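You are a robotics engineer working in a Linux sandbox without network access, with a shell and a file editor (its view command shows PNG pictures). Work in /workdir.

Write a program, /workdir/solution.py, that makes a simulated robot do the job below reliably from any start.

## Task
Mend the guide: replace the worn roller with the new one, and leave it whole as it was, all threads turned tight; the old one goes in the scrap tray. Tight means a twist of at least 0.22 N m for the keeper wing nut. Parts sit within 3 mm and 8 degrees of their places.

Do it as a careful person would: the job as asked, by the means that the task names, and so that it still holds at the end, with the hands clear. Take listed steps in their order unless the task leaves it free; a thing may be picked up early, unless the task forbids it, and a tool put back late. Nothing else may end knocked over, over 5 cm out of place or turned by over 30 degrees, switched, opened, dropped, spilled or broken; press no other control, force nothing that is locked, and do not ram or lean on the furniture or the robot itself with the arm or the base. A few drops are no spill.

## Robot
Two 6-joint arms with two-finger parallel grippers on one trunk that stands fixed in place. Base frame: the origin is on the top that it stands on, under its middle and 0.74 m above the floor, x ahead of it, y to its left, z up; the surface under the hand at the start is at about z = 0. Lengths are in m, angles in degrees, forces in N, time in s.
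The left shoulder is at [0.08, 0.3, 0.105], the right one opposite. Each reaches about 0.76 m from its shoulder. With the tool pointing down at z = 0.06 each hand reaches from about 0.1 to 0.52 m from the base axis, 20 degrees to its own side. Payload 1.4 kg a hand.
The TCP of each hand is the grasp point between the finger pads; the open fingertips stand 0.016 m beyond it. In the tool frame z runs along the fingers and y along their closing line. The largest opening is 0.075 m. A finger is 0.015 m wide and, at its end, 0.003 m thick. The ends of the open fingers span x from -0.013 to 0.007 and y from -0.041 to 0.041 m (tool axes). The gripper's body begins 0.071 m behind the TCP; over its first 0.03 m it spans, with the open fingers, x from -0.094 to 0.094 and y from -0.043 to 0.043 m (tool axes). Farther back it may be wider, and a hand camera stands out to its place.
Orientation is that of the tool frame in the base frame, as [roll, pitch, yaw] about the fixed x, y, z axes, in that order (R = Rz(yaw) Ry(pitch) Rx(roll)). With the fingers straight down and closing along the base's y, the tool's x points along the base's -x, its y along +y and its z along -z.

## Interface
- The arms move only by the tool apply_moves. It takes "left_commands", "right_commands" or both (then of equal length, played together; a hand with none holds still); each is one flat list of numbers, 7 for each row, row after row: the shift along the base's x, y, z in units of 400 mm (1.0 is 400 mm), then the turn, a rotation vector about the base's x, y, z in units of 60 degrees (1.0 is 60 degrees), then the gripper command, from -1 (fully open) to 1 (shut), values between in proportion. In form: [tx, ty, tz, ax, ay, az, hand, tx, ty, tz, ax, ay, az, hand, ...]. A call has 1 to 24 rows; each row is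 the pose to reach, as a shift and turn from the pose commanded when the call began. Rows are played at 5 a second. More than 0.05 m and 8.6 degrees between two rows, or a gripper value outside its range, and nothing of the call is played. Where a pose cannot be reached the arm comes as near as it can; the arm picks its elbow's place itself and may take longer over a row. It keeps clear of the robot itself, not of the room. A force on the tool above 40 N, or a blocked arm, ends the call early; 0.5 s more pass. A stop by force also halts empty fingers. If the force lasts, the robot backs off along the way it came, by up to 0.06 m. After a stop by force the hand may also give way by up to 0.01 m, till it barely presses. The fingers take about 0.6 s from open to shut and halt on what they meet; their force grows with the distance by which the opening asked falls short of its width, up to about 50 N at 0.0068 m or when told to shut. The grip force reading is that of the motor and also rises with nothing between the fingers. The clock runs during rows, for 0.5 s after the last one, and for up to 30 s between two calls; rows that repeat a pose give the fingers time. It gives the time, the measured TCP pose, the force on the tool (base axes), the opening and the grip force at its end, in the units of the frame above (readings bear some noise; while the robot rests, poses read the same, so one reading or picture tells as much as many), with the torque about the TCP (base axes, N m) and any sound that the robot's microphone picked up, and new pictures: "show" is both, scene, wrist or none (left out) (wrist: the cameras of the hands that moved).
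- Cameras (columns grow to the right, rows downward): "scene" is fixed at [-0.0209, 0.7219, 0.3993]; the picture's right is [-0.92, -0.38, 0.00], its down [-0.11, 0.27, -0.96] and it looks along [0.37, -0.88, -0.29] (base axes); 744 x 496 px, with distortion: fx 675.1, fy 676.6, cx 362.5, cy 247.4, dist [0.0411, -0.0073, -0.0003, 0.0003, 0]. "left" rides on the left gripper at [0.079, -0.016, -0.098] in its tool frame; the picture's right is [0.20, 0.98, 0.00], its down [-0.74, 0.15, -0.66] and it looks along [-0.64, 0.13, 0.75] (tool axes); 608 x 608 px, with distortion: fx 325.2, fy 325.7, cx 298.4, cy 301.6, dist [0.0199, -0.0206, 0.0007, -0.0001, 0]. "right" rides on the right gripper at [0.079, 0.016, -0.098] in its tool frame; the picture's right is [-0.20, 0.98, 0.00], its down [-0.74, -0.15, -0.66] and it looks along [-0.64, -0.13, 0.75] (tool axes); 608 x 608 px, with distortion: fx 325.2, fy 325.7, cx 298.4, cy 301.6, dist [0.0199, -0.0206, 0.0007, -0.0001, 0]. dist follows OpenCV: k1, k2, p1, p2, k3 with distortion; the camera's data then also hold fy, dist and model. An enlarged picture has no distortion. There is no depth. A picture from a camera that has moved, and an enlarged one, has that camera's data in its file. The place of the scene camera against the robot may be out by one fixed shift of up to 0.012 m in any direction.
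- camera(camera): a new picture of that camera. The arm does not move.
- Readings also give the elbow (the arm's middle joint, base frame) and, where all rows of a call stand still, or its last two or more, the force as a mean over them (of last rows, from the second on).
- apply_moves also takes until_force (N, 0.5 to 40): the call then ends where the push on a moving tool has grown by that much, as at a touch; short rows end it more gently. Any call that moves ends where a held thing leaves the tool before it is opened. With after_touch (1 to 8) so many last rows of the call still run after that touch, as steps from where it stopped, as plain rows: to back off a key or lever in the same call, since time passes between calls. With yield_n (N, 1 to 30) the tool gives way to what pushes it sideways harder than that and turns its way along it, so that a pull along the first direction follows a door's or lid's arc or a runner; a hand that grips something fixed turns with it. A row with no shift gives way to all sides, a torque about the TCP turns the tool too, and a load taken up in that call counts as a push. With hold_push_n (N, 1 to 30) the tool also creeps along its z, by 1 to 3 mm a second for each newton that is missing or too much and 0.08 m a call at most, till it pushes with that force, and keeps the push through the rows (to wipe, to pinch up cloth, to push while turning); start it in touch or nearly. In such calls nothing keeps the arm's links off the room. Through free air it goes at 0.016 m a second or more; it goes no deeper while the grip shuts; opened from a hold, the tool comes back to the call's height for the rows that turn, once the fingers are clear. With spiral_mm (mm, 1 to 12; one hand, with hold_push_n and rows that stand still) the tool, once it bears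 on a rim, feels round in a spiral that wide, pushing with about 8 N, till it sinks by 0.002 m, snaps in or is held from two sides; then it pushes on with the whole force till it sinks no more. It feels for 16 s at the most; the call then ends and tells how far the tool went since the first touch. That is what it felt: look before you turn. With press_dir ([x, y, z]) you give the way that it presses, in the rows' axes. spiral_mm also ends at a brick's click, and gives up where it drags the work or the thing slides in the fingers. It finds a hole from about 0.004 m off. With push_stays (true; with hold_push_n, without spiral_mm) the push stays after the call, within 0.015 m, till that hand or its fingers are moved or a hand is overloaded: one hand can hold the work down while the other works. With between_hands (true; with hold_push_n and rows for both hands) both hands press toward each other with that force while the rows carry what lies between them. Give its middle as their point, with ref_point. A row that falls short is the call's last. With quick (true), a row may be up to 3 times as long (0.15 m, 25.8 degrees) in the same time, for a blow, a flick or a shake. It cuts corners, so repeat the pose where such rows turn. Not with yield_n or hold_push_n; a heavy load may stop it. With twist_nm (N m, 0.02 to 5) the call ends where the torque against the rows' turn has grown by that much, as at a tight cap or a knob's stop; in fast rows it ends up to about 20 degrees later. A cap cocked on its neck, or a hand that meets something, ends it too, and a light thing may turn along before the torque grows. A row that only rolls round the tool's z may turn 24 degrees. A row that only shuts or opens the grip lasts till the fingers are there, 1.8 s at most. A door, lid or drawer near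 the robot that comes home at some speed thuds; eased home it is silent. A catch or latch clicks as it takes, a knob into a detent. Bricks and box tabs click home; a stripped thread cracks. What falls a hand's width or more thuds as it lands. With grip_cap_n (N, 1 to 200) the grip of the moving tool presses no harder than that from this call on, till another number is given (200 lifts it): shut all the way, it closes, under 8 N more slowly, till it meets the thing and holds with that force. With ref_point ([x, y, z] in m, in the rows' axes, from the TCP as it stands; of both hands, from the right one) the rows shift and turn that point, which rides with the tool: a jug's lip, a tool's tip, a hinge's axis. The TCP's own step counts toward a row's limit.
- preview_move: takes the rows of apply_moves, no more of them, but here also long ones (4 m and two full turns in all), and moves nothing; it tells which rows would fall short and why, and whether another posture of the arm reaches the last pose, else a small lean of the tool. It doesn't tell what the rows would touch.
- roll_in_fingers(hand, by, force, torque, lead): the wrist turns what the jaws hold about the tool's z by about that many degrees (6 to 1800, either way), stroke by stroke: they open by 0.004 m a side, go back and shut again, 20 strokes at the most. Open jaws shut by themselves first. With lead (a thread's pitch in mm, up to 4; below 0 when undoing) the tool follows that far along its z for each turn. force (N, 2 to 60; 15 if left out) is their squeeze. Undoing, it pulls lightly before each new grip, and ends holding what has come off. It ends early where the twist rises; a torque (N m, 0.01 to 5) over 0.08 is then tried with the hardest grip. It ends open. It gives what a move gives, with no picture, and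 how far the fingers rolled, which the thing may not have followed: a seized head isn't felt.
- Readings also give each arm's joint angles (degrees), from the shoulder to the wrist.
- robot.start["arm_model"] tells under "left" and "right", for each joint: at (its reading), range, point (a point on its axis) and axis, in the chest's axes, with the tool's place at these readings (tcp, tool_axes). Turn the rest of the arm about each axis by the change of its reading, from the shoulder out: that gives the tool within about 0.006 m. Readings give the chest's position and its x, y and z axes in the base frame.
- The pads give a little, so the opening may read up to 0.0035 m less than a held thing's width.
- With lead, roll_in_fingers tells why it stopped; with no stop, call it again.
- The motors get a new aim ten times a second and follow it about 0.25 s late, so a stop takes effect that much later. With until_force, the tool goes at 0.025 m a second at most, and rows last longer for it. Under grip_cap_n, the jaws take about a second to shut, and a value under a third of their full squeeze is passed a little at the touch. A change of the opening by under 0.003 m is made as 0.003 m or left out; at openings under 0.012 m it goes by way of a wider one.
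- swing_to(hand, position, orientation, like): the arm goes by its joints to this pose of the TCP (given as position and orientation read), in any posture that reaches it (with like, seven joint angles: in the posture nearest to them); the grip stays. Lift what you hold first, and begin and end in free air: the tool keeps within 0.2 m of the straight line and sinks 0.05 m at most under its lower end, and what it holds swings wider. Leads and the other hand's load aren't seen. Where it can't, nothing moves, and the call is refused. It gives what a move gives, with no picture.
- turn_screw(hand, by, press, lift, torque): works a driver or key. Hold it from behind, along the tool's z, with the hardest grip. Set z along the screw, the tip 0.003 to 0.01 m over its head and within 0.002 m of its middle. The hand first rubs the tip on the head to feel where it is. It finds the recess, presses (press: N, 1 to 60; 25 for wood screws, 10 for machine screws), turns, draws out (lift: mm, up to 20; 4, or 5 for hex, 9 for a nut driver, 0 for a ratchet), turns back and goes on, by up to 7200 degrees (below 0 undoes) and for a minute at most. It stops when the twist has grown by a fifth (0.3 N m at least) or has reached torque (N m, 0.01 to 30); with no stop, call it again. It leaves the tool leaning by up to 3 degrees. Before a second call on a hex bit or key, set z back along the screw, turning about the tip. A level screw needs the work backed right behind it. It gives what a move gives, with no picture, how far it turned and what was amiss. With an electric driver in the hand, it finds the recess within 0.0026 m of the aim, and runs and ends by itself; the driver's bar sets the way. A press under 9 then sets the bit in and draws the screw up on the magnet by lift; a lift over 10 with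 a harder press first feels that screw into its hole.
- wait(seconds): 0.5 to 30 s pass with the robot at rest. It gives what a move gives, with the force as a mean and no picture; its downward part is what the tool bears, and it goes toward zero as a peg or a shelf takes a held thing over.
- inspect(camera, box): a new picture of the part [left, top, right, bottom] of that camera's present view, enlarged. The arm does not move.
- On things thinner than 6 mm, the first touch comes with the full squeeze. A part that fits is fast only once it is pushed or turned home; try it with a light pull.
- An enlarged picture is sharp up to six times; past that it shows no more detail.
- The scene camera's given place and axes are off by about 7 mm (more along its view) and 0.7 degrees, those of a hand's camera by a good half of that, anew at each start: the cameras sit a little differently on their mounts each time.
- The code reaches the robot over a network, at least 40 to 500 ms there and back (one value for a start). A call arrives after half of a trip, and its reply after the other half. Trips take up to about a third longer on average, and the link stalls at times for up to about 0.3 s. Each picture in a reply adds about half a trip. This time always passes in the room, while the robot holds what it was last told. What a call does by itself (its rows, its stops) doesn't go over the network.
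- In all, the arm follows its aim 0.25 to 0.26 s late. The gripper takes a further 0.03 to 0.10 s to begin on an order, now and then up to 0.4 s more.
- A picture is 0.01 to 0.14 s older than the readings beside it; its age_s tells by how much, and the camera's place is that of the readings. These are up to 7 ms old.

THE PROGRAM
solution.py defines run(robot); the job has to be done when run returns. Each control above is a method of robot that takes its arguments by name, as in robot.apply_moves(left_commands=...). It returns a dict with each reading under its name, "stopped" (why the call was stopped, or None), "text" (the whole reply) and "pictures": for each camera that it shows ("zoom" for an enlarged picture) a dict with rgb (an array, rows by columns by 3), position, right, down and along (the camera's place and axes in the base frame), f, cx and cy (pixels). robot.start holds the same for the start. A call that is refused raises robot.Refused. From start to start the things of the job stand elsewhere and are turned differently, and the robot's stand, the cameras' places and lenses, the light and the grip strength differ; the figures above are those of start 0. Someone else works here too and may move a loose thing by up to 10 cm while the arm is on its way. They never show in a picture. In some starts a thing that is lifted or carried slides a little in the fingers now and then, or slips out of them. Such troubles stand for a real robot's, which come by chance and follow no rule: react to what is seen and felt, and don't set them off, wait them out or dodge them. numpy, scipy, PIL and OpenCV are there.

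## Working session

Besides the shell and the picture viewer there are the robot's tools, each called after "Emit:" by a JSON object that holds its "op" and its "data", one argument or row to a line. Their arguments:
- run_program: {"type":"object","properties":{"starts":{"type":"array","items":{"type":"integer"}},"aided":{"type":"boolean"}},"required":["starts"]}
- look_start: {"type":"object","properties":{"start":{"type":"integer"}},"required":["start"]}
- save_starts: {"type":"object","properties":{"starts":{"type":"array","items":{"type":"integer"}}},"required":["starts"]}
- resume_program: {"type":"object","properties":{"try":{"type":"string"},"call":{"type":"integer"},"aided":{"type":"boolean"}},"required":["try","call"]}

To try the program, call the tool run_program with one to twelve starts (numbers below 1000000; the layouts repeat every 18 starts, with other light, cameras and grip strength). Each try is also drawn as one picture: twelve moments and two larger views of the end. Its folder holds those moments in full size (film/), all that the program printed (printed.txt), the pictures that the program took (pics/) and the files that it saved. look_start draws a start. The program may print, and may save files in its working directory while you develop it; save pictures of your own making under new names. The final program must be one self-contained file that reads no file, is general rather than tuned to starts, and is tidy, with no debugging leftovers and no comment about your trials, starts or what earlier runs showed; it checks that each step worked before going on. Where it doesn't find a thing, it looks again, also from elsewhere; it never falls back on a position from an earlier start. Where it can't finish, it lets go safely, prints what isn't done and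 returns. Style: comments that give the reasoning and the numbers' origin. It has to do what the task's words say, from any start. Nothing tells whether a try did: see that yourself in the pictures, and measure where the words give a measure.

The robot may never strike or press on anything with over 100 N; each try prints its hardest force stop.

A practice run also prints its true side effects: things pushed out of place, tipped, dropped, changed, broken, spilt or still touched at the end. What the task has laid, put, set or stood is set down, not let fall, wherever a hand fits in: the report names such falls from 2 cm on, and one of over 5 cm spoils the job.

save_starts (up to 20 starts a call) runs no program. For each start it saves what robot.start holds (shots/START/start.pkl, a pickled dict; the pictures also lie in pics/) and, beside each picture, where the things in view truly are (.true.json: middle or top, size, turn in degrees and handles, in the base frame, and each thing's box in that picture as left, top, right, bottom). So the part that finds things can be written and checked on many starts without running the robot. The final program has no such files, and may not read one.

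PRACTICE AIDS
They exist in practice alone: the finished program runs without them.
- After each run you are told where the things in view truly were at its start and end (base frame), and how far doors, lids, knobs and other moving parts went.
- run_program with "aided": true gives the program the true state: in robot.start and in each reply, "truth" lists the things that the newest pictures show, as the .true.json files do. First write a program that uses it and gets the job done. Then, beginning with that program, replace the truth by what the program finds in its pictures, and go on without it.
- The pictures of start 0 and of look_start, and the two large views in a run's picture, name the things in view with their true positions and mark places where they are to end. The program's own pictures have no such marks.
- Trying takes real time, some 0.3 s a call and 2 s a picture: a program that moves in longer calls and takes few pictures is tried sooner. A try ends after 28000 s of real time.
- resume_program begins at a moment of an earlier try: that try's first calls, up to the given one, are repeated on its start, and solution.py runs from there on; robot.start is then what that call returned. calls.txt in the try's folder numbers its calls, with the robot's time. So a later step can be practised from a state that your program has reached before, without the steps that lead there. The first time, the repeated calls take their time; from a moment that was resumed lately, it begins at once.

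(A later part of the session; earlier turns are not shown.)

```bash
cd /workdir; cat src/60_job.py
```

```text
# --------------------------------------------------------------------- job

LEAN = 22 * DEG  # Leaning outward, the hand reaches over the guide wherever it stands.
PITCH = 1.25 * MM  # The studs are M8.
SHOULDER = 84 * MM  # Below it a post is thicker than its stud.
SEAT = 100 * MM  # A tight nut's underside.
THREAD_TOP = 107.7 * MM  # Above it a nut is free, and only slides on the stud's plain end.
TIGHT = 0.55  # N m as read: twice the 0.22 asked for, and 0.11 for the wrist's own friction.
STROKE = 92 * DEG  # To either side; the wings look the same after half a turn.
PINCH = 15.8 * MM  # 2.2 mm less than a nut's hub: some 15 N, which lets it rock between the pads.
ASKEW = 16 * DEG  # So far the wings may stand askew between the pads without touching them.


class Part:
    """width is what the fingers span, and hold the height of their ends over its underside.

    The hand leans along the part's x axis. A part that is not round looks the same after half
    a turn, and all but the nuts are the same upside down.
    """

    def __init__(self, name, body, width=0, hold=0, weight=0, home=None):
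        self.name, self.body, self.weight, self.home = name, body, weight, home
        self.width, self.hold = width * MM, hold * MM
        self.points = np.concatenate([carry(T, solid.edges[::5, 0]) for solid, T in body])
        self.height, self.radius = self.points[:, 2].max(), np.hypot(*self.points[:, :2].T).max()
        self.is_round = any(body is other for other in (ROLLER, WASHER, COLLAR))
        self.sides = ROUND_SIDES if self.is_round else NUT_SIDES if body is NUT else PLATE_SIDES * (body is PLATE)
        self.pose, self.mounted, self.lost = home, home is not None, home is None
        self.in_hand, self.spanned, self.missed_at = None, 0, []

    @property
    def position(self):
        return self.pose[:3, 3]

    def middle(self):
        return carry(self.pose, UP * self.height / 2)

    def heights(self, place=None):
        return carry(self.pose if place is None else place, self.points)[:, 2]

    def shape(self):
        return placed(self.pose, self.body)

    def held_across(self):
        """Taken standing, its axis is within 30 degrees of the fingers'; taken lying, 42 or more."""
        return self.in_hand[2, 2] > -np.cos(36 * DEG)

    def surroundings(self, margin):
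        points = carry(self.pose, self.points)
        return np.concatenate([points + way * margin for way in np.r_[np.eye(3), -np.eye(3)]])

    def face(self, way):
        """Of the poses that look alike, take the one whose x axis is nearest to way."""
        x, y, _ = way @ self.pose[:3, :3]
        self.pose = self.pose @ at(yaw=np.arctan2(y, x) if self.is_round else np.pi * (x < 0))

    def flip(self, way):
        """Of the poses that look alike, take one whose z axis is nearest to way."""
        if self.body is not NUT and way @ self.pose[:3, 2] < 0:
            self.pose = self.pose @ pose(UP * self.height, rot([np.pi, 0, 0]))

    def rests(self, step):
        """For each way in which it may stand, lean or lie on a point, its poses with the rim step apart."""
        for down in [-UP, *self.sides]:
            T = pose(rotation=Rotation.align_vectors([-UP], [down])[0].as_matrix())
            T = shifted(T, -np.r_[carry(T, UP * self.height / 2)[:2], self.heights(T).min()])
            whole = 2 * np.pi if tilt(T) else 0 if self.is_round else np.pi
            yield [at(yaw=yaw) @ T for yaw in spread(0, whole, 2 * step / self.radius)]


def clearances(points, obstacles):
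    return np.min([solid.clearance(carry(inverse(T), points)) for solid, T in obstacles], 0)


def room(points, obstacles, floor=-np.inf):
    """How far points stay from the obstacles and above the floor."""
    return min(points[:, 2].min() - floor, clearances(points, obstacles).min())


def surfaces(plan, solids):
    """The points on the solids' free tops that lie over points of the plan."""
    found = []
    for solid, T in solids:
        points = np.c_[plan, np.full(len(plan), carry(T, solid.corners)[:, 2].max())]
        found.append(points[clearances(points - MM * UP, [(solid, T)]) < 0])
    found = np.concatenate(found)
    return found[clearances(found + 3 * MM * UP, solids) > 0]


class Job:
    def __init__(self, robot):
        self.left, self.right = Hand(robot, "left"), Hand(robot, "right")
        self.active = self.left
        sides = (44, -44)
        across = -np.pi / 2
        self.nuts = [Part("wing nut", NUT, 18, 4.5, 0.2, at(0, y, 100, across)) for y in sides]
        self.collars = [Part("collar", COLLAR, 22, 3, 0.1, at(0, y, 92)) for y in sides]
        self.plate = Part("keeper plate", PLATE, 28, 3, 0.5, at(0, 0, 84, across))
        self.washers = [Part("washer", WASHER, 28, 3, 0.2, at(0, y, z)) for z in (74, 22) for y in sides]
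        self.rollers = [Part("roller", ROLLER, 46, 25, 0.5, at(0, y, 30)) for y in sides]
        self.new = Part("new roller", ROLLER, 46, 25, 0.5)
        self.tray = Part("scrap tray", TRAY)
        self.worn, self.washer, self.shades = self.rollers[0], self.washers[0], None
        self.parts = [*self.nuts, *self.collars, self.plate, *self.washers, *self.rollers, self.new, self.tray]

    def steps(self):
        above = [*self.collars, self.plate, self.washer]
        return [("find the guide", self.survey),
                *[("unscrew a wing nut", partial(self.unscrew, nut)) for nut in self.nuts],
                *[(f"take off the {part.name}", partial(self.lay_aside, part)) for part in above],
                ("put the worn roller in the scrap tray", self.scrap),
                *[(f"put on the {part.name}", partial(self.put_on, part)) for part in [self.new, *above[::-1]]],
                *[("screw on and tighten a wing nut", partial(self.fasten, nut)) for nut in self.nuts[::-1]],
                ("look into the scrap tray again", self.review),
                ("leave the worn roller in the scrap tray", self.scrap),
                ("draw the hands back", self.withdraw)]

    # ---- what stands where

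    def guide(self, *without):
        return BRACKET + [piece for part in self.parts if part.mounted and part not in without
                          for piece in part.shape()]

    def obstacles(self, *without):
        return BRACKET + [piece for part in self.parts if not part.lost and part not in without
                          for piece in part.shape()]

    def lookout(self, hand, target, turn=0.0):
        """Go to where the camera has a wide view of the bench round target.

        What stands beside the board is not known, so the arm swings outward by 12 degrees at
        most, and the wrist turns the rest of the way.
        """
        yaw, distance = hand.bearing(target), hand.distance(target)
        swing = yaw - hand.outward * max(0, hand.outward * wrap(yaw - heading(hand.calibration.base)) - 12 * DEG)
        tip = hand.foot() + np.clip(distance - 0.1, 0.22, 0.38) * yawed(swing)[:2, 0]
        lean = np.interp(distance, [0.2, 0.36], [0, 20 * DEG])
        self.travel(hand, pointing(np.r_[tip, 0.165], yaw + turn, lean), 6 * MM, OPEN)

    def overlook(self, hand, target, turn=0.0):
        """A wide view of the bench round target, with the guide in it as a landmark."""
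        self.lookout(hand, target, turn)
        view = hand.view()
        hand.locate([view], self.guide())
        return view

    def wake(self, hand):
        """Raise a hand from its start. Shaken free of friction it stands at its aim, which is then known."""
        hand.shake([hand.rest()] * 16, 4.5, 1, before=line(hand.tool(), hand.rest()))
        hand.resume()
        for turn in (0, 0.5, -0.5):
            if turn:
                hand.settle(hand.rest(), before=line(hand.tool(), turned(hand.rest(), UP * turn, hand.rest()[:3, 3])))
            if hand.find_fingers(hand.view()):
                hand.awake = True
                return
        raise Trouble("the camera does not show the fingers")

    def use(self, hand):
        """Only one hand is over the work at a time."""
        if hand is not self.active:
            self.withdraw()
            self.active = hand
        if not hand.awake:
            self.wake(hand)
            if hand is self.right:
                for y in (-0.04, 0.04):
                    self.overlook(hand, np.array([-0.05, y]))
        return hand

    def survey(self):
        hand = self.use(self.left)
        guide = self.guide()
        places = [at(x, y, 0, yaw * DEG) for x in range(240, 500, 10) for y in range(-150, 400, 10)
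                  for yaw in range(0, 180, 10)]
        for target in ([0.37, 0.1], [0.37, 0.3], [0.35, -0.1]):
            self.lookout(hand, carry(hand.calibration.base, [*target, 0]))
            view = hand.view()
            found = scan(view, hand.camera(), guide, hand.calibration.base @ places, 3)
            fits = [hand.fit([view], guide, T @ at(yaw=yaw), [8 * MM] * 3 + [0.04, 0.04, 0.08])
                    for T in found for yaw in (0, np.pi)]
            best = max(fits, key=lambda fit: fit.score)
            if best.score > 0.55:
                break
        else:
            raise Trouble("the guide is not to be seen")
        base = inverse(pose([*best.place[:2, 3], 0], yawed(heading(best.place)))) @ hand.calibration.base
        self.left.calibration.base, self.right.calibration.base = base, base
        hand.locate([view], guide)

        shades = []
        for turn in (-0.5, 0.6, 0):
            self.travel(hand, pointing(np.array([-0.03, 0.02, 0.15]), hand.bearing(np.zeros(2)) + turn, LEAN))
            view = hand.view()
            if hand.locate([view], guide):
                shades.append([self.shade(hand, view, roller) for roller in self.rollers])
        if not shades:
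            raise Trouble("the guide is not where it was seen")
        shades = np.mean(shades, 0)
        if shades.argmin() == 1:
            for part in self.rollers + self.washers:
                part.pose = part.home = at(yaw=np.pi) @ part.home
        self.worn.name, self.new.home, self.shades = "worn roller", self.worn.home, np.sort(shades)

    def shade(self, hand, view, roller):
        """How white a roller's wall is where it faces the camera; wear stains it dark brown.

        A shadow darkens it too, so its blue is weighted by the square of blue over red.
        """
        x, y, _ = carry(inverse(roller.pose), hand.camera()[:3, 3])
        points = [[0.9 * roller.radius * np.cos(a), 0.9 * roller.radius * np.sin(a), z]
                  for a in np.arctan2(y, x) + np.linspace(-0.7, 0.7, 7) for z in spread(0, roller.height, 6 * MM)]
        pixels = view.pixels(carry(inverse(hand.camera()) @ roller.pose, points))
        return np.median(np.log(view.sample(view.rgb, pixels[None]) + 1.0) @ [-2, 0, 3])

    def measure(self, hand, part, view, doubt):
        """Fit a part near where it is believed to be; doubt is in millimetres and degrees."""
        fit = hand.fit([view], part.body, part.pose, np.array(doubt) * np.repeat([MM, DEG], 3), self.obstacles(part))
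        if fit.merit > FOUND:
            part.pose = fit.place
        return fit.merit > FOUND

    def check(self, hand, part):
        """Look closely at a part, and at the guide too when the part is on it."""
        view = hand.view(part.surroundings(12 * MM))
        if part.mounted:
            hand.locate([hand.view(), view], self.guide(part), part.shape())
            return self.measure(hand, part, view, [1.5, 1.5, 2, 2, 2, 3])
        slope = 3 if tilt(part.pose) < 5 * DEG else 10
        return self.measure(hand, part, view, [4, 4, 3, slope, slope, 8])

    def over_post(self, part):
        return part.home is not None and np.linalg.norm(part.position[:2] - part.home[:2, 3]) < 8 * MM

    def sits(self, part):
        """Whether a part is in its place, to within what the camera can tell."""
        top = THREAD_TOP if part.body is NUT else part.home[2, 3]
        return self.over_post(part) and part.position[2] < top + 2 * MM and tilt(part.pose) < 5 * DEG

    def search(self, part):
        """Look over the bench for a part, from near where it last was outward."""
        self.empty_hand()
        part.lost, part.mounted = True, False
        last = np.array([-0.1, -0.2]) if part.pose is None else part.position[:2]
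        targets = sorted((np.array([x, y]) for x in (-0.2, 0.03) for y in np.linspace(-0.36, 0.36, 5)),
                         key=lambda target: np.linalg.norm(target - last))
        for target in [last, *targets]:
            hand = self.use(min((self.left, self.right), key=lambda hand: hand.distance(target)
                                - 0.1 * (hand is self.active)))
            guess = self.spot(hand, part, target)
            if guess and self.confirm(hand, guess):
                part.pose, part.lost = guess.pose, False
                part.mounted = part is not self.tray and self.sits(part)
                return
        raise Trouble(f"the {part.name} is nowhere to be seen")

    def spot(self, hand, part, target):
        """Look for a part in the whole picture, then closely at the likeliest places; gives a copy of it there."""
        view, obstacles = self.overlook(hand, target), self.obstacles(part)
        step = max(part.radius / 5, 4 * MM)
        steps = np.arange(-0.24, 0.24, step)
        points = surfaces(target + list(itertools.product(steps, steps)), GROUND + obstacles)
        back = inverse(hand.camera())
        points = points[unhidden(carry(back, points + UP * part.height / 2), hand.shape() + placed(back, obstacles), 0)]
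        spots, rests = np.array([pose(point) for point in points]).reshape(-1, 1, 4, 4), list(part.rests(step))
        found = [T for poses in rests for T in scan(view, hand.camera(), part.body, (spots @ poses).reshape(-1, 4, 4), 4)]
        if part.home is not None:
            on_post = [raised(part.home, z - part.home[2, 3]) @ T for T in rests[0]
                       for z in np.arange(part.home[2, 3], STUD_TOP + MM, 2 * MM)]
            found += scan(view, hand.camera(), part.body, on_post, 1)
        doubt = [1.5 * step, 1.5 * step, 4 * MM] + [(2 if part is self.tray else 10) * DEG] * 2 + [12 * DEG]
        fits = [hand.fit([view], part.body, T, doubt, obstacles) for T in found]

        def merit(fit):
            """What another look has belied counts less."""
            return fit.merit - 0.06 * sum(np.linalg.norm(fit.place[:3, 3] - point) < 15 * MM for point in part.missed_at)

        for fit in sorted(fits, key=merit, reverse=True)[:4]:
            guess = copy(part)
            guess.pose = fit.place
            guess.flip(UP)
            fits_in = room(carry(guess.pose, part.points), obstacles) > -4 * MM
            if merit(fit) > FOUND and fits_in and not self.other_roller(hand, view, guess) and self.check(hand, guess):
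                return guess
        return None

    def other_roller(self, hand, view, part):
        """Whether what was taken for one roller has clearly the other's shade."""
< truncated lines 291-433 >
...rouble(f"there is no free place for the {hand.load.name}")

    def check_load(self, hand, view=None):
        """See how a part sits in the fingers, where it may have slid."""
        part = hand.load
        hand.follow()
        view = view or hand.view(part.surroundings(10 * MM))
        if not self.measure(hand, part, view, [2.5, 2.5, 2.5, 4, 4, 3]):
            self.measure(hand, part, view, [5, 5, 5, 12, 12, 5])
        part.face(-hand.tool()[:3, 0])
        part.in_hand = inverse(hand.tool()) @ part.pose

    def set_down(self, hand, place):
        """Lower what a hand holds till it rests at a place, let go and rise."""
        part = hand.load
        self.travel(hand, raised(place, 16 * MM) @ inverse(part.in_hand), 4 * MM)
        self.check_load(hand)
        hand.slide(raised(place, -6 * MM) @ inverse(part.in_hand))
        part.pose = pose([*(hand.tool() @ part.in_hand)[:2, 3], place[2, 3]], place[:3, :3])
        if tilt(place) < 40 * DEG:
            part.pose = pose([*part.position[:2], part.heights().min()], yawed(heading(place)))
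        self.let_go(hand, part.heights().max() + 12 * MM - carry(hand.tool(), TIP)[2])
        part.lost = not self.check(hand, part)

    def let_go(self, hand, rise, gap=None):
        """Ease the push, open the fingers and rise."""
        hand.load = None
        hand.play([hand.q])
        hand.slide(raised(hand.tool(), rise), 7 * MM, gap=gap or hand.gap + 14 * MM)

    def turn_up(self, hand):
        """Stand up a part that was taken on its side, by leaning the hand the other way.

        Within 30 degrees of upright it rights itself. Failing that, it is laid down across the
        arm with its top away from the guide, so that the hand can lean far when it takes it again.
        """
        def rank(place):
            if tilt(place) < 30 * DEG:
                return round(tilt(place), 3)
            return round(2 + abs(tilt(place) - np.pi / 2) + 0.3 * (place[:2, 2] @ place[:2, 3] < 0), 3)

        part, obstacles, places = hand.load, self.obstacles(hand.load), []
        spots = itertools.islice(self.free_spots(part, [hand], hand.tool()[:2, 3], 50 * MM), 0, 100, 20)
        for spot, turn, lean in itertools.product(spots, (70, -70, 90, -90, 50, -50), range(-45, 51, 5)):
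            point = spot[:3, 3]
            place = pose(point, (pointing(point, hand.bearing(point) + turn * DEG, lean * DEG) @ part.in_hand)[:3, :3])
            places.append(raised(place, BOARD - part.heights(place).min()))
        for place in sorted(places, key=rank):
            T = place @ inverse(part.in_hand)
            if room(carry(T, hull(hand.gap + 14 * MM)), obstacles, BOARD - 5 * MM) > 4 * MM \
                    and hand.reaches(T) and hand.reaches(raised(T, 50 * MM)):
                return self.set_down(hand, place)
        raise Trouble(f"there is no room to stand the {part.name} up")

    def empty_hand(self):
        hand = self.active
        if hand.load and hand.load.held_across():
            self.turn_up(hand)
        elif hand.load:
            self.put_down(hand, hand.tool()[:2, 3])

    def lay_aside(self, part):
        hand = self.left
        for _ in range(3):
            if part.lost:
                self.search(part)
            # A part that has fallen clear of the guide may lie there till it is needed.
            if hand.load is not part and room(carry(part.pose, part.points), self.guide(part)) > 20 * MM:
                return
            self.take(hand, part)
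            self.put_down(hand, np.array([-0.02, 0.2]))
        raise Trouble(f"the {part.name} does not stay where it is put")

    def scrap(self):
        """The tray stands on the right arm's side, so the left arm passes the worn roller over."""
        worn, tray, hand = self.worn, self.tray, self.right
        for _ in range(5):
            for part in (tray, self.new, worn):
                if part.lost:
                    self.search(part)
            x, y, z = abs(carry(inverse(tray.pose), worn.middle()))
            if hand.load is None and x < 65 * MM and y < 35 * MM and z < 36 * MM:
                return
            self.take(hand, worn)
            stance = yawed(hand.bearing(tray.position))
            self.travel(hand, raised(pose(tray.position, stance), tray.height + 20 * MM) @ inverse(worn.in_hand), 5 * MM)
            tray.lost = not self.check(hand, tray)
            if not tray.lost:
                self.set_down(hand, pose([*tray.position[:2], BOARD + 4 * MM], stance))
                tray.lost = not self.check(hand, tray)
        raise Trouble("the worn roller does not stay in the scrap tray")

    def review(self):
        """Someone else works here too, and may have moved the tray or the roller in it."""
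        hand = self.use(self.right)
        self.overlook(hand, self.tray.position)
        for part in (self.tray, self.worn):
            part.lost = not self.check(hand, part)

    # ---- onto the posts

    def thread_on(self, hand, place):
        """Lower what a hand holds over its stud or studs, down to place."""
        part = hand.load
        ledges = [z for z in (STUD_TOP, SHOULDER) if z > place[2, 3] + 2 * MM]

        def tool_at(z):
            return raised(place, z - place[2, 3]) @ inverse(part.in_hand)

        self.travel(hand, tool_at(STUD_TOP + 9 * MM))
        for _ in range(6):
            hand.follow()
            near = part.surroundings(5 * MM)
            views = [hand.view(), hand.view(np.r_[near, near - 25 * MM * UP])]
            hand.locate(views, self.guide(), part.shape())
            self.check_load(hand, views[-1])
            hand.settle(tool_at(STUD_TOP + 4 * MM), 1.2 * MM)
            if all(self.pass_ledge(hand, tool_at(ledge), tool_at(ledge - 5 * MM)) for ledge in ledges):
                T = tool_at(place[2, 3])
                hand.slide(raised(T, -3 * MM))
                if hand.miss(T)[2] < 2.5 * MM:
                    part.pose, part.mounted = place, True
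                    return
            hand.slide(tool_at(STUD_TOP + 9 * MM))
            hand.settle(tool_at(STUD_TOP + 9 * MM))
        raise Trouble(f"the {part.name} does not go on")

    def pass_ledge(self, hand, on, below):
        """Sink past a ledge. If the part comes to rest on it, feel round in a widening spiral."""
        hand.slide(below, 3 * MM)
        if hand.miss(on)[2] > -2.5 * MM:
            spiral = [shifted(below, yawed(0.8 * k)[:, 0] * k * 0.17 * MM) for k in range(20)]
            hand.shake(spiral + [below] * 3, 2.3, 2.0)
        return hand.miss(on)[2] < -2.5 * MM

    def put_on(self, part):
        hand = self.left
        if part.lost:
            self.search(part)
        if not part.mounted:
            self.take(hand, part)
            ahead = hand.bearing(part.home[:3, 3])
            part.pose = part.home
            part.face(yawed(ahead + wrap(-ahead, np.pi) * (part.body is COLLAR))[:, 0])
            self.thread_on(hand, part.pose)
            self.let_go(hand, STUD_TOP + 10 * MM - part.home[2, 3] - part.hold)
            if not (self.check(hand, part) and self.sits(part)):
                part.lost, part.mounted = True, False
                raise Trouble(f"the {part.name} does not sit in its place")
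        part.pose = part.home

    # ---- the nuts

    def wrench(self, nut, yaw, slant):
        """The tool round a nut's hub, with the wings along yaw.

        Leaning by 12 degrees in its own frame, the tool has the wrist right over the stud, so
        that a stroke moves the three light joints alone. slant tips the whole stroke outward.
        """
        hub = np.r_[nut.home[:2, 3], nut.position[2] + 8 * MM]
        return turned(pointing(hub + UP * (nut.hold - 8 * MM), yaw, 12 * DEG),
                      -slant * yawed(self.left.bearing(hub))[:, 1], hub)

    def slant_for(self, nut):
        """The least slant with which both ends of a half turn are in reach."""
        ahead = self.left.bearing(nut.home[:3, 3])
        for slant in np.arange(0, 13) * DEG:
            if all(self.left.reaches(raised(self.wrench(nut, ahead + end, slant), THREAD_TOP - nut.position[2]))
                   for end in (-np.pi / 2, np.pi / 2)):
                return slant
        raise Trouble("a wing nut is out of reach")

    def sweep(self, nut, first, last, slant):
        count = 1 + int(abs(last - first) / (21 * DEG))
        return [self.wrench(nut, yaw, slant) for yaw in np.linspace(first, last, count + 1)[1:]]

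    def see_nut(self, nut, doubt):
        """Measure a nut's height and turn on its stud."""
        hand = self.left
        views = [hand.view(), hand.view(nut.surroundings(6 * MM))]
        hand.locate(views, self.guide(nut), nut.shape())
        for turn in (0, 60, -60):
            fit = hand.fit(views[1:], NUT, nut.pose @ at(yaw=turn * DEG), [0.7 * MM, 0.7 * MM, doubt, 0.03, 0.03, 0.3],
                           self.obstacles(nut))
            if fit.score > 0.58:
                nut.pose = pose([*nut.home[:2, 3], fit.place[2, 3]], yawed(heading(fit.place)))
                return
        nut.lost, nut.mounted = True, False
        raise Trouble("a wing nut is not on its stud")

    def approach(self, nut, slant):
        """Bring the wide open fingers down on either side of a nut."""
        hand = self.use(self.left)
        ahead = hand.bearing(nut.position)
        self.travel(hand, raised(self.wrench(nut, ahead, slant + 8 * DEG), 26 * MM), gap=62 * MM)
        self.see_nut(nut, 2 * MM)
        hand.slide(self.wrench(nut, ahead, slant), 6 * MM)

    def ready(self, nut, way, slant, stroke=STROKE):
        """Turn the open fingers back against way as far as the wings allow, and look at the nut."""
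        hand = self.left
        ahead = hand.bearing(nut.position)
        for look in (True, False):
            back = (way * (heading(nut.pose) - ahead) + stroke + ASKEW) % np.pi - stroke - ASKEW
            yaw = ahead + way * max(back, -stroke)
            now, T = facing(hand.tool(hand.goal), ahead), self.wrench(nut, yaw, slant)
            if look or abs(yaw - now) > 10 * DEG or np.linalg.norm(hand.miss(T)) > 2.5 * MM:
                hand.settle(T, 2.5 * MM, self.sweep(nut, now, yaw, slant), 62 * MM if look else None)
            if look:
                self.see_nut(nut, 1 * MM)
        return yaw

    def turn(self, nut, first, last, slant, gap=PINCH, **options):
        """Grip a nut's hub and turn it; tells whether nothing stopped the turn."""
        hand = self.left
        done = hand.play(hand.joints(self.sweep(nut, first, last, slant)), gap, **options)
        reached = facing(hand.tool(), last)
        if abs(hand.gap - nut.width) < 2.5 * MM:
            height = np.clip(nut.position[2] + PITCH * (reached - first) / (2 * np.pi), SEAT, THREAD_TOP)
            nut.pose = pose([*nut.home[:2, 3], height], yawed(reached))
        return done

    def tighten(self, nut, last, slant):
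        """Turn on in short steps with the hardest grip; tells whether the twist, read at rest, got to TIGHT."""
        hand = self.left
        first = facing(hand.tool(hand.goal), hand.bearing(nut.position))
        yaws = np.linspace(first, last, 2 + int(abs(last - first) / (8 * DEG)))
        for start, end in zip(yaws, yaws[1:]):
            self.turn(nut, start, end, slant, 0)
            if hand.gap < nut.width - 4 * MM:
                raise Trouble("the fingers slid off a wing nut")
            if hand.moment[2] > TIGHT:
                return True
        return False

    def comes_off(self, nut, pinched):
        """Pull lightly on a nut that was pinched at this pose of the tool."""
        hand = self.left
        T = hand.tool(hand.goal)
        hand.shake([raised(T, max(hand.miss(T)[2], 0) + 7 * MM)] * 8)
        rise = hand.miss(pinched)[2]
        if rise > 3.5 * MM and hand.gap > nut.width - 1.5 * MM:
            nut.pose = raised(nut.pose, rise)
            return True
        hand.shake([T] * 4)
        return False

    def unscrew(self, nut):
        hand = self.left
        if nut.lost:
            self.search(nut)
        if nut.mounted:
            slant, ahead = self.slant_for(nut), hand.bearing(nut.position)
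            self.approach(nut, slant)
            for _ in range(26):
                yaw = self.ready(nut, 1, slant)
                pinched = hand.tool()
                self.turn(nut, yaw, ahead + STROKE, slant)
                # Near the thread's end the fingers open only on a nut that a pull shows to be held.
                if nut.position[2] > THREAD_TOP - 0.8 * MM and self.comes_off(nut, pinched):
                    break
            else:
                raise Trouble("a wing nut does not come off")
            hand.play([hand.q], 0)
            self.lift(hand, nut)
        self.lay_aside(nut)

    def fasten(self, nut):
        hand = self.left
        ahead = hand.bearing(nut.home[:3, 3])
        if nut.lost:
            self.search(nut)
        if not nut.mounted:
            self.take(hand, nut)
            self.thread_on(hand, pose([*nut.home[:2, 3], THREAD_TOP], yawed(ahead)))
            self.let_go(hand, nut.height)
        slant = self.slant_for(nut)
        self.approach(nut, slant)
        for _ in range(32):
            # Under a tight twist the hub slips till the wings bear on the pads, which takes a longer stroke.
            stroke = STROKE + 10 * DEG * (nut.position[2] < SEAT + 0.6 * MM)
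            yaw = self.ready(nut, -1, slant, stroke)
            # A stroke takes the nut down by 0.6 mm, and its height is known to about 0.5 mm.
            runs = nut.position[2] > SEAT + 1.1 * MM and self.turn(nut, yaw, ahead - stroke, slant, twist_nm=0.3)
            if not runs and self.tighten(nut, ahead - stroke, slant):
                break
        else:
            raise Trouble("a wing nut does not get tight")
        self.let_go(hand, nut.height + 5 * MM, 40 * MM)
        self.see_nut(nut, 1 * MM)
        if nut.position[2] > SEAT + 1.5 * MM:
            raise Trouble("a wing nut binds above its seat")

    # ---- when a step fails

    def recover(self):
        """Open empty fingers, and rise clear of whatever they are near."""
        hand = self.active
        if hand.awake and not hand.load:
            hand.play([hand.q], min(hand.gap + 14 * MM, OPEN))
            hand.slide(raised(hand.tool(), max(0, 0.15 - hand.tool()[2, 3])), 8 * MM)

    def attempt(self, step):
        for tries in range(6):
            try:
                if tries:
                    self.recover()
                step()
                return True
            except Trouble as trouble:
                print(f"Noticed that {trouble}.")
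        return False

    def give_up(self):
        self.attempt(self.empty_hand)
        self.attempt(self.withdraw)


def run(robot):
    job = Job(robot)
    steps = job.steps()
    while steps and job.attempt(steps[0][1]):
        steps.pop(0)
    if steps:
        job.give_up()
        print("Not done:", "; ".join(name for name, _ in steps))
```

```bash
cd /workdir; sed -n 286,440p src/60_job.py
```

```text
                return guess
        return None

    def other_roller(self, hand, view, part):
        """Whether what was taken for one roller has clearly the other's shade."""
        if part.body is not ROLLER:
            return False
        whiteness = np.interp(self.shade(hand, view, part), self.shades, [0, 1])
        return whiteness > 0.75 if part.name == self.worn.name else whiteness < 0.25

    def confirm(self, hand, guess):
        """What only looks like a part in one picture does not from another side."""
        for turn in (-0.5, 0.5):
            self.overlook(hand, guess.position, turn * hand.outward)
            if self.check(hand, guess):
                return True
        guess.missed_at.append(guess.position)
        return False

    # ---- moving about

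    def travel(self, hand, T, within=2.5 * MM, gap=None):
        """To a pose, over whatever lies between; friction may let the tool sink by a centimetre."""
        start, obstacles, points = hand.tool(hand.goal), self.obstacles(hand.load), hand.extent()
        for height in np.arange(0, 0.2, 0.015):
            ends = [raised(P, max(0, height - P[2, 3])) for P in (start, T)]
            if all(room(carry(P, points), obstacles, BOARD) > 14 * MM for P in [ends[0], *line(*ends, 15 * MM)]):
                break
        way = [P for a, b in zip([start, *ends], [*ends, T]) if abs(twist(a, b)).max() > 0.001 for P in line(a, b)]
        hand.settle(T, within, before=way, gap=gap)

    def withdraw(self):
        self.travel(self.active, self.active.rest(), 10 * MM)

    # ---- picking up

    def grips(self, hand, part):
        """Poses of the tool round a part with the width they span, the best first."""
        ahead = hand.bearing(part.position)
        if tilt(part.pose) < 40 * DEG:
            if part.mounted and part.body is COLLAR:
                ahead += wrap(-ahead, np.pi)  # Closing along the plate, the fingers cannot sink beside it.
            part.face(yawed(ahead)[:, 0])
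            turns = [0, 15, -15, 30, -30, 50, -50, 70, -70, 90, -90] if part.is_round else [0, 180]
            for lean, turn in itertools.product((LEAN, 12 * DEG, 30 * DEG, 0, -12 * DEG), turns):
                yield part.pose @ pointing(UP * part.hold, turn * DEG, lean), part.width
        else:
            # What lies on its side is taken leaning as far as may be from its top toward its foot.
            foot = np.arctan2(-part.pose[1, 2], -part.pose[0, 2])
            width = np.ptp(carry(part.pose, part.points) @ yawed(foot)[:, 1])
            for lean, way, end in itertools.product(np.arange(48, -25, -6) * DEG, (1, -1), (0, np.pi)):
                yaw = foot + end + np.pi * (way < 0)
                if width < 50 * MM and abs(wrap(yaw - ahead)) < 105 * DEG and (part.is_round or not end):
                    yield pointing(part.middle() - 5 * MM * UP, yaw, way * lean), width

    def grip_for(self, hand, part):
        """The first grip in reach with which the gripper touches nothing else, and its opening."""
        obstacles, floor = self.obstacles(part), part.heights().min() - 2 * MM
        rise = max(part.height, (STUD_TOP - floor) * self.over_post(part)) + 15 * MM
        for spare in (22 * MM, 10 * MM) if part.body is ROLLER else (14 * MM, 8 * MM):
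            for T, width in self.grips(hand, part):
                if room(carry(raised(T, 2.5 * MM), hull(width + spare)), obstacles, floor) > 2 * MM \
                        and hand.reaches(T) and hand.reaches(raised(T, rise)):
                    return T, width, width + spare
        return None

    def take(self, hand, part):
        """Get a part into a hand, upright, wherever it is and however it lies."""
        other = self.left if hand is self.right else self.right
        for _ in range(10):
            holder = self.active
            if holder.load is not part:
                self.empty_hand()
                if part.lost:
                    self.search(part)
                self.pick(hand if self.grip_for(hand, part) else other, part)
            elif part.held_across():
                self.turn_up(holder)
            elif holder is not hand:
                self.put_down(holder, (hand.foot() + other.foot()) / 2 + [0.2, 0], hand)
            else:
                return
        raise Trouble(f"the {part.name} cannot be got hold of")

    def pick(self, hand, part):
        """Look at a part from just above it, and pick it up if it is still there."""
        grip = self.grip_for(self.use(hand), part)
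        if not grip:
            part.lost = True
            raise Trouble(f"there is no way to take hold of the {part.name}")
        top = max(part.heights().max(), STUD_TOP * self.over_post(part))
        self.travel(hand, raised(grip[0], top + 12 * MM - carry(grip[0], TIP)[2]), gap=grip[2])
        if not self.check(hand, part):
            part.lost = True
            part.missed_at.append(part.position)
            return
        again = self.grip_for(hand, part)
        if not again or abs(twist(grip[0], again[0]) / np.repeat([8 * MM, 20 * DEG], 3)).max() > 1:
            return
        T, width, gap = again
        hand.slide(T, 6 * MM, gap=gap if abs(gap - hand.gap) > 3 * MM else None)
        for _ in range(2):
            if np.linalg.norm(hand.miss(T) * [0.7, 0.7, 1]) > 1.5 * MM:
                hand.shake([T] * 12, 3.3, 1)
        hand.play(gap=0)
        if not width - 4.5 * MM < hand.gap < width + 2.5 * MM:
            raise Trouble(f"the fingers missed the {part.name}")
        self.lift(hand, part)

    def lift(self, hand, part):
        """Take over a part that the fingers have just gripped, and so centred, and draw it off its post."""
        tool = hand.tool()
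        part.flip(-tool[:3, 2])
        part.face(-tool[:3, 0])
        part.in_hand, part.spanned = inverse(tool) @ part.pose, hand.gap
        part.in_hand[1, 3] -= carry(part.in_hand, UP * part.hold)[1]
        hand.load, part.mounted = part, False
        if self.over_post(part):
            T = raised(tool, STUD_TOP + 10 * MM - part.position[2])
            hand.slide(T)
            if hand.miss(T)[2] < -6 * MM:
                hand.shake([T] * 12, 3.5, 2)
            if hand.miss(T)[2] < -6 * MM:
                hand.slide(tool)
                hand.load, part.lost = None, True
                raise Trouble(f"the {part.name} sticks on its post")

    # ---- setting down

    def free_spots(self, part, hands, near, margin=35 * MM):
        """Places on the board which these hands reach and where they have room, from near a point outward."""
        obstacles = self.obstacles(part)
        spots = [np.array([x, y, BOARD]) for x in np.arange(-0.135, 0.06, 0.015) for y in np.arange(-0.36, 0.37, 0.015)]
        spots = [p for p in spots if all(0.23 < hand.distance(p) < 0.52 for hand in hands)]
        for p in sorted(spots, key=lambda p: np.linalg.norm(p[:2] - near) + 2 * max(
                0, max(hand.distance(p) for hand in hands) - 0.34)):
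            place = pose(p, yawed(hands[0].bearing(p)))
            points = carry(place, part.points)
            tools = {hand: pointing(p + UP * part.hold, hand.bearing(p), LEAN) for hand in hands}
            if points[:, 0].min() > -0.165 and room(points, obstacles) > margin and all(
                    room(carry(T, hull(OPEN)), obstacles) > 15 * MM and hand.reaches(T) for hand, T in tools.items()):
                yield place

    def put_down(self, hand, near, *others):
        """Set a hand's load down near a point, where the other hands reach it too."""
        for place in self.free_spots(hand.load, [hand, *others], near):
            return self.set_down(hand, place)
        raise Trouble(f"there is no free place for the {hand.load.name}")

    def check_load(self, hand, view=None):
        """See how a part sits in the fingers, where it may have slid."""
        part = hand.load
        hand.follow()
        view = view or hand.view(part.surroundings(10 * MM))
        if not self.measure(hand, part, view, [2.5, 2.5, 2.5, 4, 4, 3]):
```

```bash
cd /workdir; cat src/50_hand.py src/40_arm.py
```

```text
# ------------------------------------------------------------------- hands

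OPEN = 75 * MM
TIP = np.array([1.7, 0, 15.75]) * MM  # The middle between the fingers' ends, in the tool's axes.
STIFFNESS = np.array([80, 80, 80, 10, 10, 10])  # N m a radian, as usual for motors of this size.
ROOM = 4.5 * DEG  # Kept free at the joints' limits, for shaking.


class Trouble(Exception):
    """Something that keeps a step from being done."""


def camera_pose(picture):
    axes = np.c_[picture["right"], picture["down"], picture["along"]]
    return pose(picture["position"], rot(rotvec(axes)))


def pointing(tip, yaw, lean):
    """The tool with its fingers' ends at tip, leaning toward yaw, and its pads upright."""
    return pose(tip, yawed(yaw) @ rot([0, np.pi - lean, 0])) @ pose(-TIP)


def facing(tool, near):
    """The yaw of a tool's pose, as pointing takes it, within half a turn of near."""
    return near + wrap(np.arctan2(-tool[0, 1], tool[1, 1]) - near)


def line(start, end, step=25 * MM, turn=7 * DEG):
    way = twist(start, end)
    count = 1 + int(max(np.linalg.norm(way[:3]) / step, np.linalg.norm(way[3:]) / turn))
    return [twisted(start, way * (k + 1) / count) for k in range(count)]


def twists(poses):
    """From the first pose to each later one; a turn goes on past half a turn as it began."""
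    ways = [np.zeros(6)]
    for T in poses[1:]:
        way = twist(poses[0], T)
        if np.linalg.norm(way[3:] - ways[-1][3:]) > np.pi:
            way[3:] -= 2 * np.pi * unit(way[3:])
        ways.append(way)
    return ways[1:]


def friction(q):
    """How far each joint trails its aim; the shoulder's grows with the load as the arm stretches.

    The signs are such that the joints' swings nearly cancel at the tool.
    """
    return np.array([0.38, 0.9 + 1.1 * q[1], -1.0, 0.95, 0.72, 0.68]) * DEG


class Hand:
    """One arm with its gripper and camera. Poses are true ones, in the world frame."""

    def __init__(self, robot, name):
        self.robot, self.name = robot, name
        self.arm = Arm(robot.start, name)
        self.outward = np.sign(self.arm.points[0][1])
        self.grip, self.sag = -1.0, np.zeros(6)
        self.load, self.awake = None, False
        self.read(robot.start)
        self.resume()
        self.mount = inverse(self.aim) @ camera_pose(robot.start["pictures"][name])
        self.lens = View(robot.start["pictures"][name])
        self.in_camera = inverse(self.mount)
        self.calibration = Calibration(self.arm, self.mount)

    def read(self, reply):
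        """The tool's pose is read more finely than the joints, so they are worked out from it."""
        position, angles, joints, self.gap, self.moment = (reply[f"{self.name}_{key}"] for key in (
            "position", "orientation", "joint angles", "finger_gap", "moment"))
        reading = pose(position, Rotation.from_euler("xyz", angles, degrees=True).as_matrix())
        self.q = self.arm.solve(reading, np.array(joints)[Arm.JOINTS] * DEG)

    def resume(self):
        """Count further rows from where the arm stands, as the robot does after a stop."""
        self.goal, self.aim = self.q, self.arm.forward(self.q)[0]

    # ---- where it is and where it gets to

    def camera(self):
        return self.calibration.camera(self.q)

    def tool(self, q=None):
        return self.calibration.camera(self.q if q is None else q) @ self.in_camera

    def miss(self, T):
        """How far the fingers' ends are from where they would be at this pose of the tool."""
        return carry(self.tool(), TIP) - carry(T, TIP)

    def foot(self):
        """The arm's own base, about which it swivels."""
        return carry(self.calibration.base, self.arm.points[0])[:2]

    def bearing(self, point):
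        way = point[:2] - self.foot()
        return np.arctan2(way[1], way[0])

    def distance(self, point):
        return np.linalg.norm(point[:2] - self.foot())

    def rest(self):
        """A pose straight ahead of the shoulder, above everything and out of the other hand's way."""
        return self.calibration.base @ pointing(self.arm.points[0] * [1, 1, 0] + [0.28, 0, 0.165], 0, 20 * DEG)

    def joints(self, poses, start=None):
        """Joint angles along a path."""
        path = [self.goal if start is None else start]
        for T in poses:
            path.append(self.calibration.joints(T @ inverse(self.in_camera), path[-1], ROOM))
        return path[1:]

    def reaches(self, T):
        """Whether the arm gets to a pose with its elbow still well bent, and the gripper has room.

        It keeps 8 cm from the axes of its own foot and of the trunk, and 9 cm from the other arm
        at rest. Walls and other things may stand beside the board, so beyond its ends it goes no
        more than 10 cm outward from its shoulder.
        """
        points, foot = carry(T, gripper(OPEN)), self.arm.points[0][:2]
        plan = carry(inverse(self.calibration.base), points)[:, :2]
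        aside = plan[:, 1] * self.outward
        if min(np.hypot(*plan.T).min(), np.hypot(*(plan - foot).T).min()) < 0.08 \
                or aside.min() < 0.09 - abs(foot[1]) \
                or ((aside > abs(foot[1]) + 0.1) & (abs(points[:, 1]) > BOARD_END)).any():
            return False
        q = self.joints([T], self.arm.zero)[0]
        return abs(twist(self.tool(q), T)).max() < 0.002 and q[2] > 35 * DEG

    def follow(self):
        """The load goes where the tool goes."""
        if self.load:
            self.load.pose = self.tool() @ self.load.in_hand

    def extent(self):
        """Points all over the gripper and its load, in the tool's axes."""
        return np.r_[hull(self.gap), carry(self.load.in_hand, self.load.points)] if self.load else hull(self.gap)

    # ---- moving

    def pushing(self, q, force):
        """How far beyond q the soft joints have to aim to push upward with this force."""
        return self.arm.forward(q)[1][2] * force / STIFFNESS

    def play(self, path=(), gap=None, **options):
        """Send joint angles as rows, the fingers going to gap first; tells whether all were played."""
        rows = [self.aim]
        if gap is not None:
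            self.grip = 1 - 2 * min(gap / OPEN, 1)
            rows.append(self.aim)
        weight = self.load.weight if self.load else 0
        for q in path:
            rows += line(rows[-1], self.arm.forward(q + self.sag + self.pushing(q, weight))[0], 0.14, 25 * DEG)
            self.goal = q
        for first in range(0, len(rows) - 1, 24):
            part = rows[first:first + 25]
            quick = {"quick": True} if any(len(line(a, b, 49 * MM, 8.5 * DEG)) > 1 for a, b in zip(part, part[1:])) else {}
            numbers = [[*way / np.repeat([0.4, 60 * DEG], 3), self.grip] for way in twists(part)]
            try:
                reply = self.robot.apply_moves(**{f"{self.name}_commands": np.ravel(numbers).tolist()}, **quick, **options)
            except self.robot.Refused as refusal:
                raise Trouble(f"a move was refused ({refusal})") from refusal
            self.read(reply)
            self.aim = part[-1]
            stopped = reply["stopped"] or "out of reach" in reply["text"]
            if stopped:
                self.resume()
            if self.load and (self.gap < self.load.spanned - 5 * MM or "left the tool" in str(stopped)):
                self.follow()
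                part, self.load = self.load, None
                part.lost = True
                raise Trouble(f"the {part.name} slipped out of the fingers")
            if stopped:
                return False
        return True

    def shake(self, poses, first=2.0, last=2.0, before=(), gap=None):
        """Follow poses while each joint swings about its aim, so that friction cannot hold it off.

        The swing goes from first to last times the friction; the poses before are taken without it.
        """
        path = self.joints([*before, *poses])
        sizes = np.linspace(first, last, len(poses)) * (-1) ** np.arange(len(poses), 0, -1)
        sizes = np.r_[np.zeros(len(before)), sizes, 0]
        return self.play([q + size * friction(q) for q, size in zip(path + path[-1:], sizes)], gap)

    def slide(self, T, step=4 * MM, gap=None):
        """Go straight to a pose near by, gently enough to be in touch with things."""
        way = line(self.tool(self.goal), T, step)
        self.shake(way + [T] * 4, 2.3, 1.5, gap=gap)

    def settle(self, T, within=2.5 * MM, before=(), gap=None):
        """Come to a pose in free air, by a swing that dies away. A small miss is mostly chance,
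        so only a fifth of it is put down to sag; of a large one, most is."""
        for _ in range(4):
            if not self.shake([T] * 12, 3.3, 1, before=before, gap=gap):
                raise Trouble("the arm did not get to where it was sent")
            before, gap = (), None
            miss = np.linalg.norm(self.miss(self.tool(self.goal)))
            self.sag = np.clip(self.sag + (self.goal - self.q) * (0.2 if miss < 6 * MM else 0.6), -2 * DEG, 2 * DEG)
            if miss < within:
                return

    # ---- seeing

    def shape(self):
        """The gripper, as a body in the camera's frame."""
        return placed(self.in_camera, fingers(self.gap) + [(PALM, np.eye(4))])

    def view(self, points=None):
        """A new picture, enlarged to a square round these points of the world if given."""
        if points is None:
            picture = self.robot.camera(camera=self.name)["pictures"][self.name]
        else:
            pixels = self.lens.pixels(carry(inverse(self.camera()), points))
            size = np.clip(np.ptp(pixels, axis=0).max(), 100, self.lens.size.min())
            corner = np.clip((pixels.min(0) + pixels.max(0) - size) / 2, 0, self.lens.size - size)
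            box = np.r_[corner, corner + size].astype(int).tolist()
            picture = self.robot.inspect(camera=self.name, box=box)["pictures"]["zoom"]
        self.q = self.arm.solve(camera_pose(picture) @ inverse(self.mount), self.q)
        self.calibration.move_to(self.q)
        self.follow()
        return View(picture)

    def fit(self, views, body, place, doubt, others=(), pivot=None):
        """Fit a body near a place in the world; doubt is a twist in the world's axes."""
        back = inverse(self.camera())
        if pivot is None:
            pivot = carry(place, np.mean([carry(T, solid.corners.mean(0)) for solid, T in body], 0))
        fit = Fit(views, body, back @ place, back @ pose(pivot), doubt, self.shape() + placed(back, others))
        fit.place = self.camera() @ fit.pose
        return fit

    def find_fingers(self, view):
        """The camera sits up to a centimetre off its given place; the open fingers show by how much."""
        guess = inverse(self.mount)
        fit = Fit([view], fingers(self.gap), guess, guess, [4 * MM] * 3 + [0.5 * DEG] * 3)
        if fit.score > 0.7:
            self.in_camera, self.calibration.mount = fit.pose, inverse(fit.pose)
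        return fit.score > 0.7

    def locate(self, views, guide, others=()):
        """Correct the camera's pose by the sight of the guide."""
        pivot = at(z=90)
        H = self.calibration.rates(self.q, pivot[:3, 3])
        doubt = np.sqrt(np.diag(H @ self.calibration.covariance @ H.T)) + np.repeat([1.2 * MM, 0.4 * DEG], 3)
        fit = self.fit(views, guide, np.eye(4), doubt, others, pivot[:3, 3])
        found = fit.score > 0.45  # Less than for a single part, as each of the guide's has some play.
        if found:
            self.calibration.learn(self.q, pivot[:3, 3], twist(pivot, inverse(fit.place) @ pivot), fit.information)
        return found


# -------------------------------------------------------------------- arms

class Arm:
    """The arm's kinematics in the base frame, as its motors read them; angles in radians."""

    JOINTS = [0, 1, 3, 4, 5, 6]  # The readings list seven joints, of which the third is fixed.

    def __init__(self, start, name):
        model = {key: np.array(value) for key, value in start["arm_model"][name].items()}
        chest = pose(start["chest position"], np.array(start["chest axes"]).T)
        self.zero = model["at"][self.JOINTS] * DEG
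        self.low, self.high = model["range"][self.JOINTS].T * DEG
        self.points = carry(chest, model["point"][self.JOINTS])
        self.axes = unit(model["axis"][self.JOINTS]) @ chest[:3, :3].T
        self.home = chest @ pose(model["tcp"], rot(rotvec(model["tool_axes"].T)))

    def forward(self, q):
        """The tool's pose, and its twist for a turn of each joint."""
        T, axes, points = np.eye(4), [], []
        for R, axis, point in zip(rot(self.axes * (q - self.zero)[:, None]), self.axes, self.points):
            axes.append(T[:3, :3] @ axis)
            points.append(carry(T, point))
            T = T @ pose(point - R @ point, R)
        T = T @ self.home
        return T, np.c_[np.cross(axes, T[:3, 3] - points), axes].T

    def solve(self, T, q, low=-np.inf, high=np.inf):
        """Joint angles near q for a pose. At a joint's limit the position comes first."""
        weight = np.array([1, 1, 1, 0.02, 0.02, 0.02])
        q = np.clip(q, low, high)
        for _ in range(40):
            here, J = self.forward(q)
            miss, J = weight * twist(here, T), weight[:, None] * J
            step = np.linalg.solve(J.T @ J + 1e-6 * np.eye(6), J.T @ miss)
            J = J * ~(((q <= low) & (step < 0)) | ((q >= high) & (step > 0)))
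            step = np.linalg.solve(J.T @ J + 1e-6 * np.eye(6), J.T @ miss)
            q = np.clip(q + step / max(1, abs(step).max() / 0.25), low, high)
            if abs(step).max() < 2e-4:
                break
        return q


def lever(arm):
    """Maps a body's twist about one point to its twist about a point that lies arm farther on."""
    M = np.eye(6)
    M[:3, 3:] = np.cross(np.eye(3), arm).T
    return M


def spin(T):
    """Maps a twist in the axes of a pose to one in the world's axes."""
    return np.kron(np.eye(2), T[:3, :3])


class Calibration:
    """Where the hand camera truly is in the world, for given readings of the joints.

    A Kalman filter learns, from each sight of a known thing, the place of the robot's base,
    the camera's mount, a fixed offset for each joint, and the joints' play, which is
    forgotten as the arm moves on.
    """

    PLAY = 0.15 * DEG

    def __init__(self, arm, mount):
        self.arm, self.base, self.mount = arm, np.eye(4), mount
        self.offsets, self.play, self.seen_at = np.zeros(6), np.zeros(6), arm.zero
        self.covariance = np.diag(np.r_[12 * MM, 12 * MM, 2 * MM, 0.25 * DEG, 0.25 * DEG, 2 * DEG,
                                        [1.5 * MM] * 3, [0.6 * DEG] * 3, [1.5 * DEG] * 6, [self.PLAY] * 6] ** 2)

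    def camera(self, q):
        return self.base @ self.arm.forward(q + self.offsets + self.play)[0] @ self.mount

    def joints(self, camera, q, margin):
        """The readings at which the camera has this pose, or comes nearest to it."""
        shift = self.offsets + self.play
        return self.arm.solve(inverse(self.base) @ camera @ inverse(self.mount), q + shift,
                              self.arm.low + shift + margin, self.arm.high + shift - margin) - shift

    def move_to(self, q):
        """Forget the play of each joint as far as it has turned since the last sight."""
        kept = np.exp(-abs(q - self.seen_at).max() / (6 * DEG))
        fade = np.r_[np.ones(18), np.full(6, kept)]
        self.covariance = self.covariance * np.outer(fade, fade) + np.diag((1 - fade ** 2) * self.PLAY ** 2)
        self.play, self.seen_at = self.play * kept, q
        # The guide, which carries the world frame, can shift a little in its corner blocks.
        self.covariance[[0, 1], [0, 1]] += (0.15 * MM) ** 2

    def rates(self, q, point):
        """The camera's twist about a point of the world, for each of the unknowns."""
        tool, J = self.arm.forward(q + self.offsets + self.play)
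        tool = self.base @ tool
        about_tool = lever(point - tool[:3, 3])
        joints = about_tool @ spin(self.base) @ J
        return np.c_[lever(point - self.base[:3, 3]), about_tool @ spin(tool), joints, joints]

    def learn(self, q, point, correction, information):
        """Take in that the camera lies off its believed pose by a twist about a point."""
        H = self.rates(q, point)
        floor = np.diag(np.r_[[0.15 * MM] * 3, [0.1 * DEG] * 3] ** 2)
        gain = self.covariance @ H.T @ np.linalg.solve(
            np.eye(6) + information @ (H @ self.covariance @ H.T + floor), information)
        step = gain @ correction
        self.covariance = self.covariance - gain @ H @ self.covariance
        self.base = twisted(self.base, step[:6])
        self.mount = twisted(np.eye(4), step[6:12]) @ self.mount
        self.offsets, self.play = self.offsets + step[12:18], self.play + step[18:]
```

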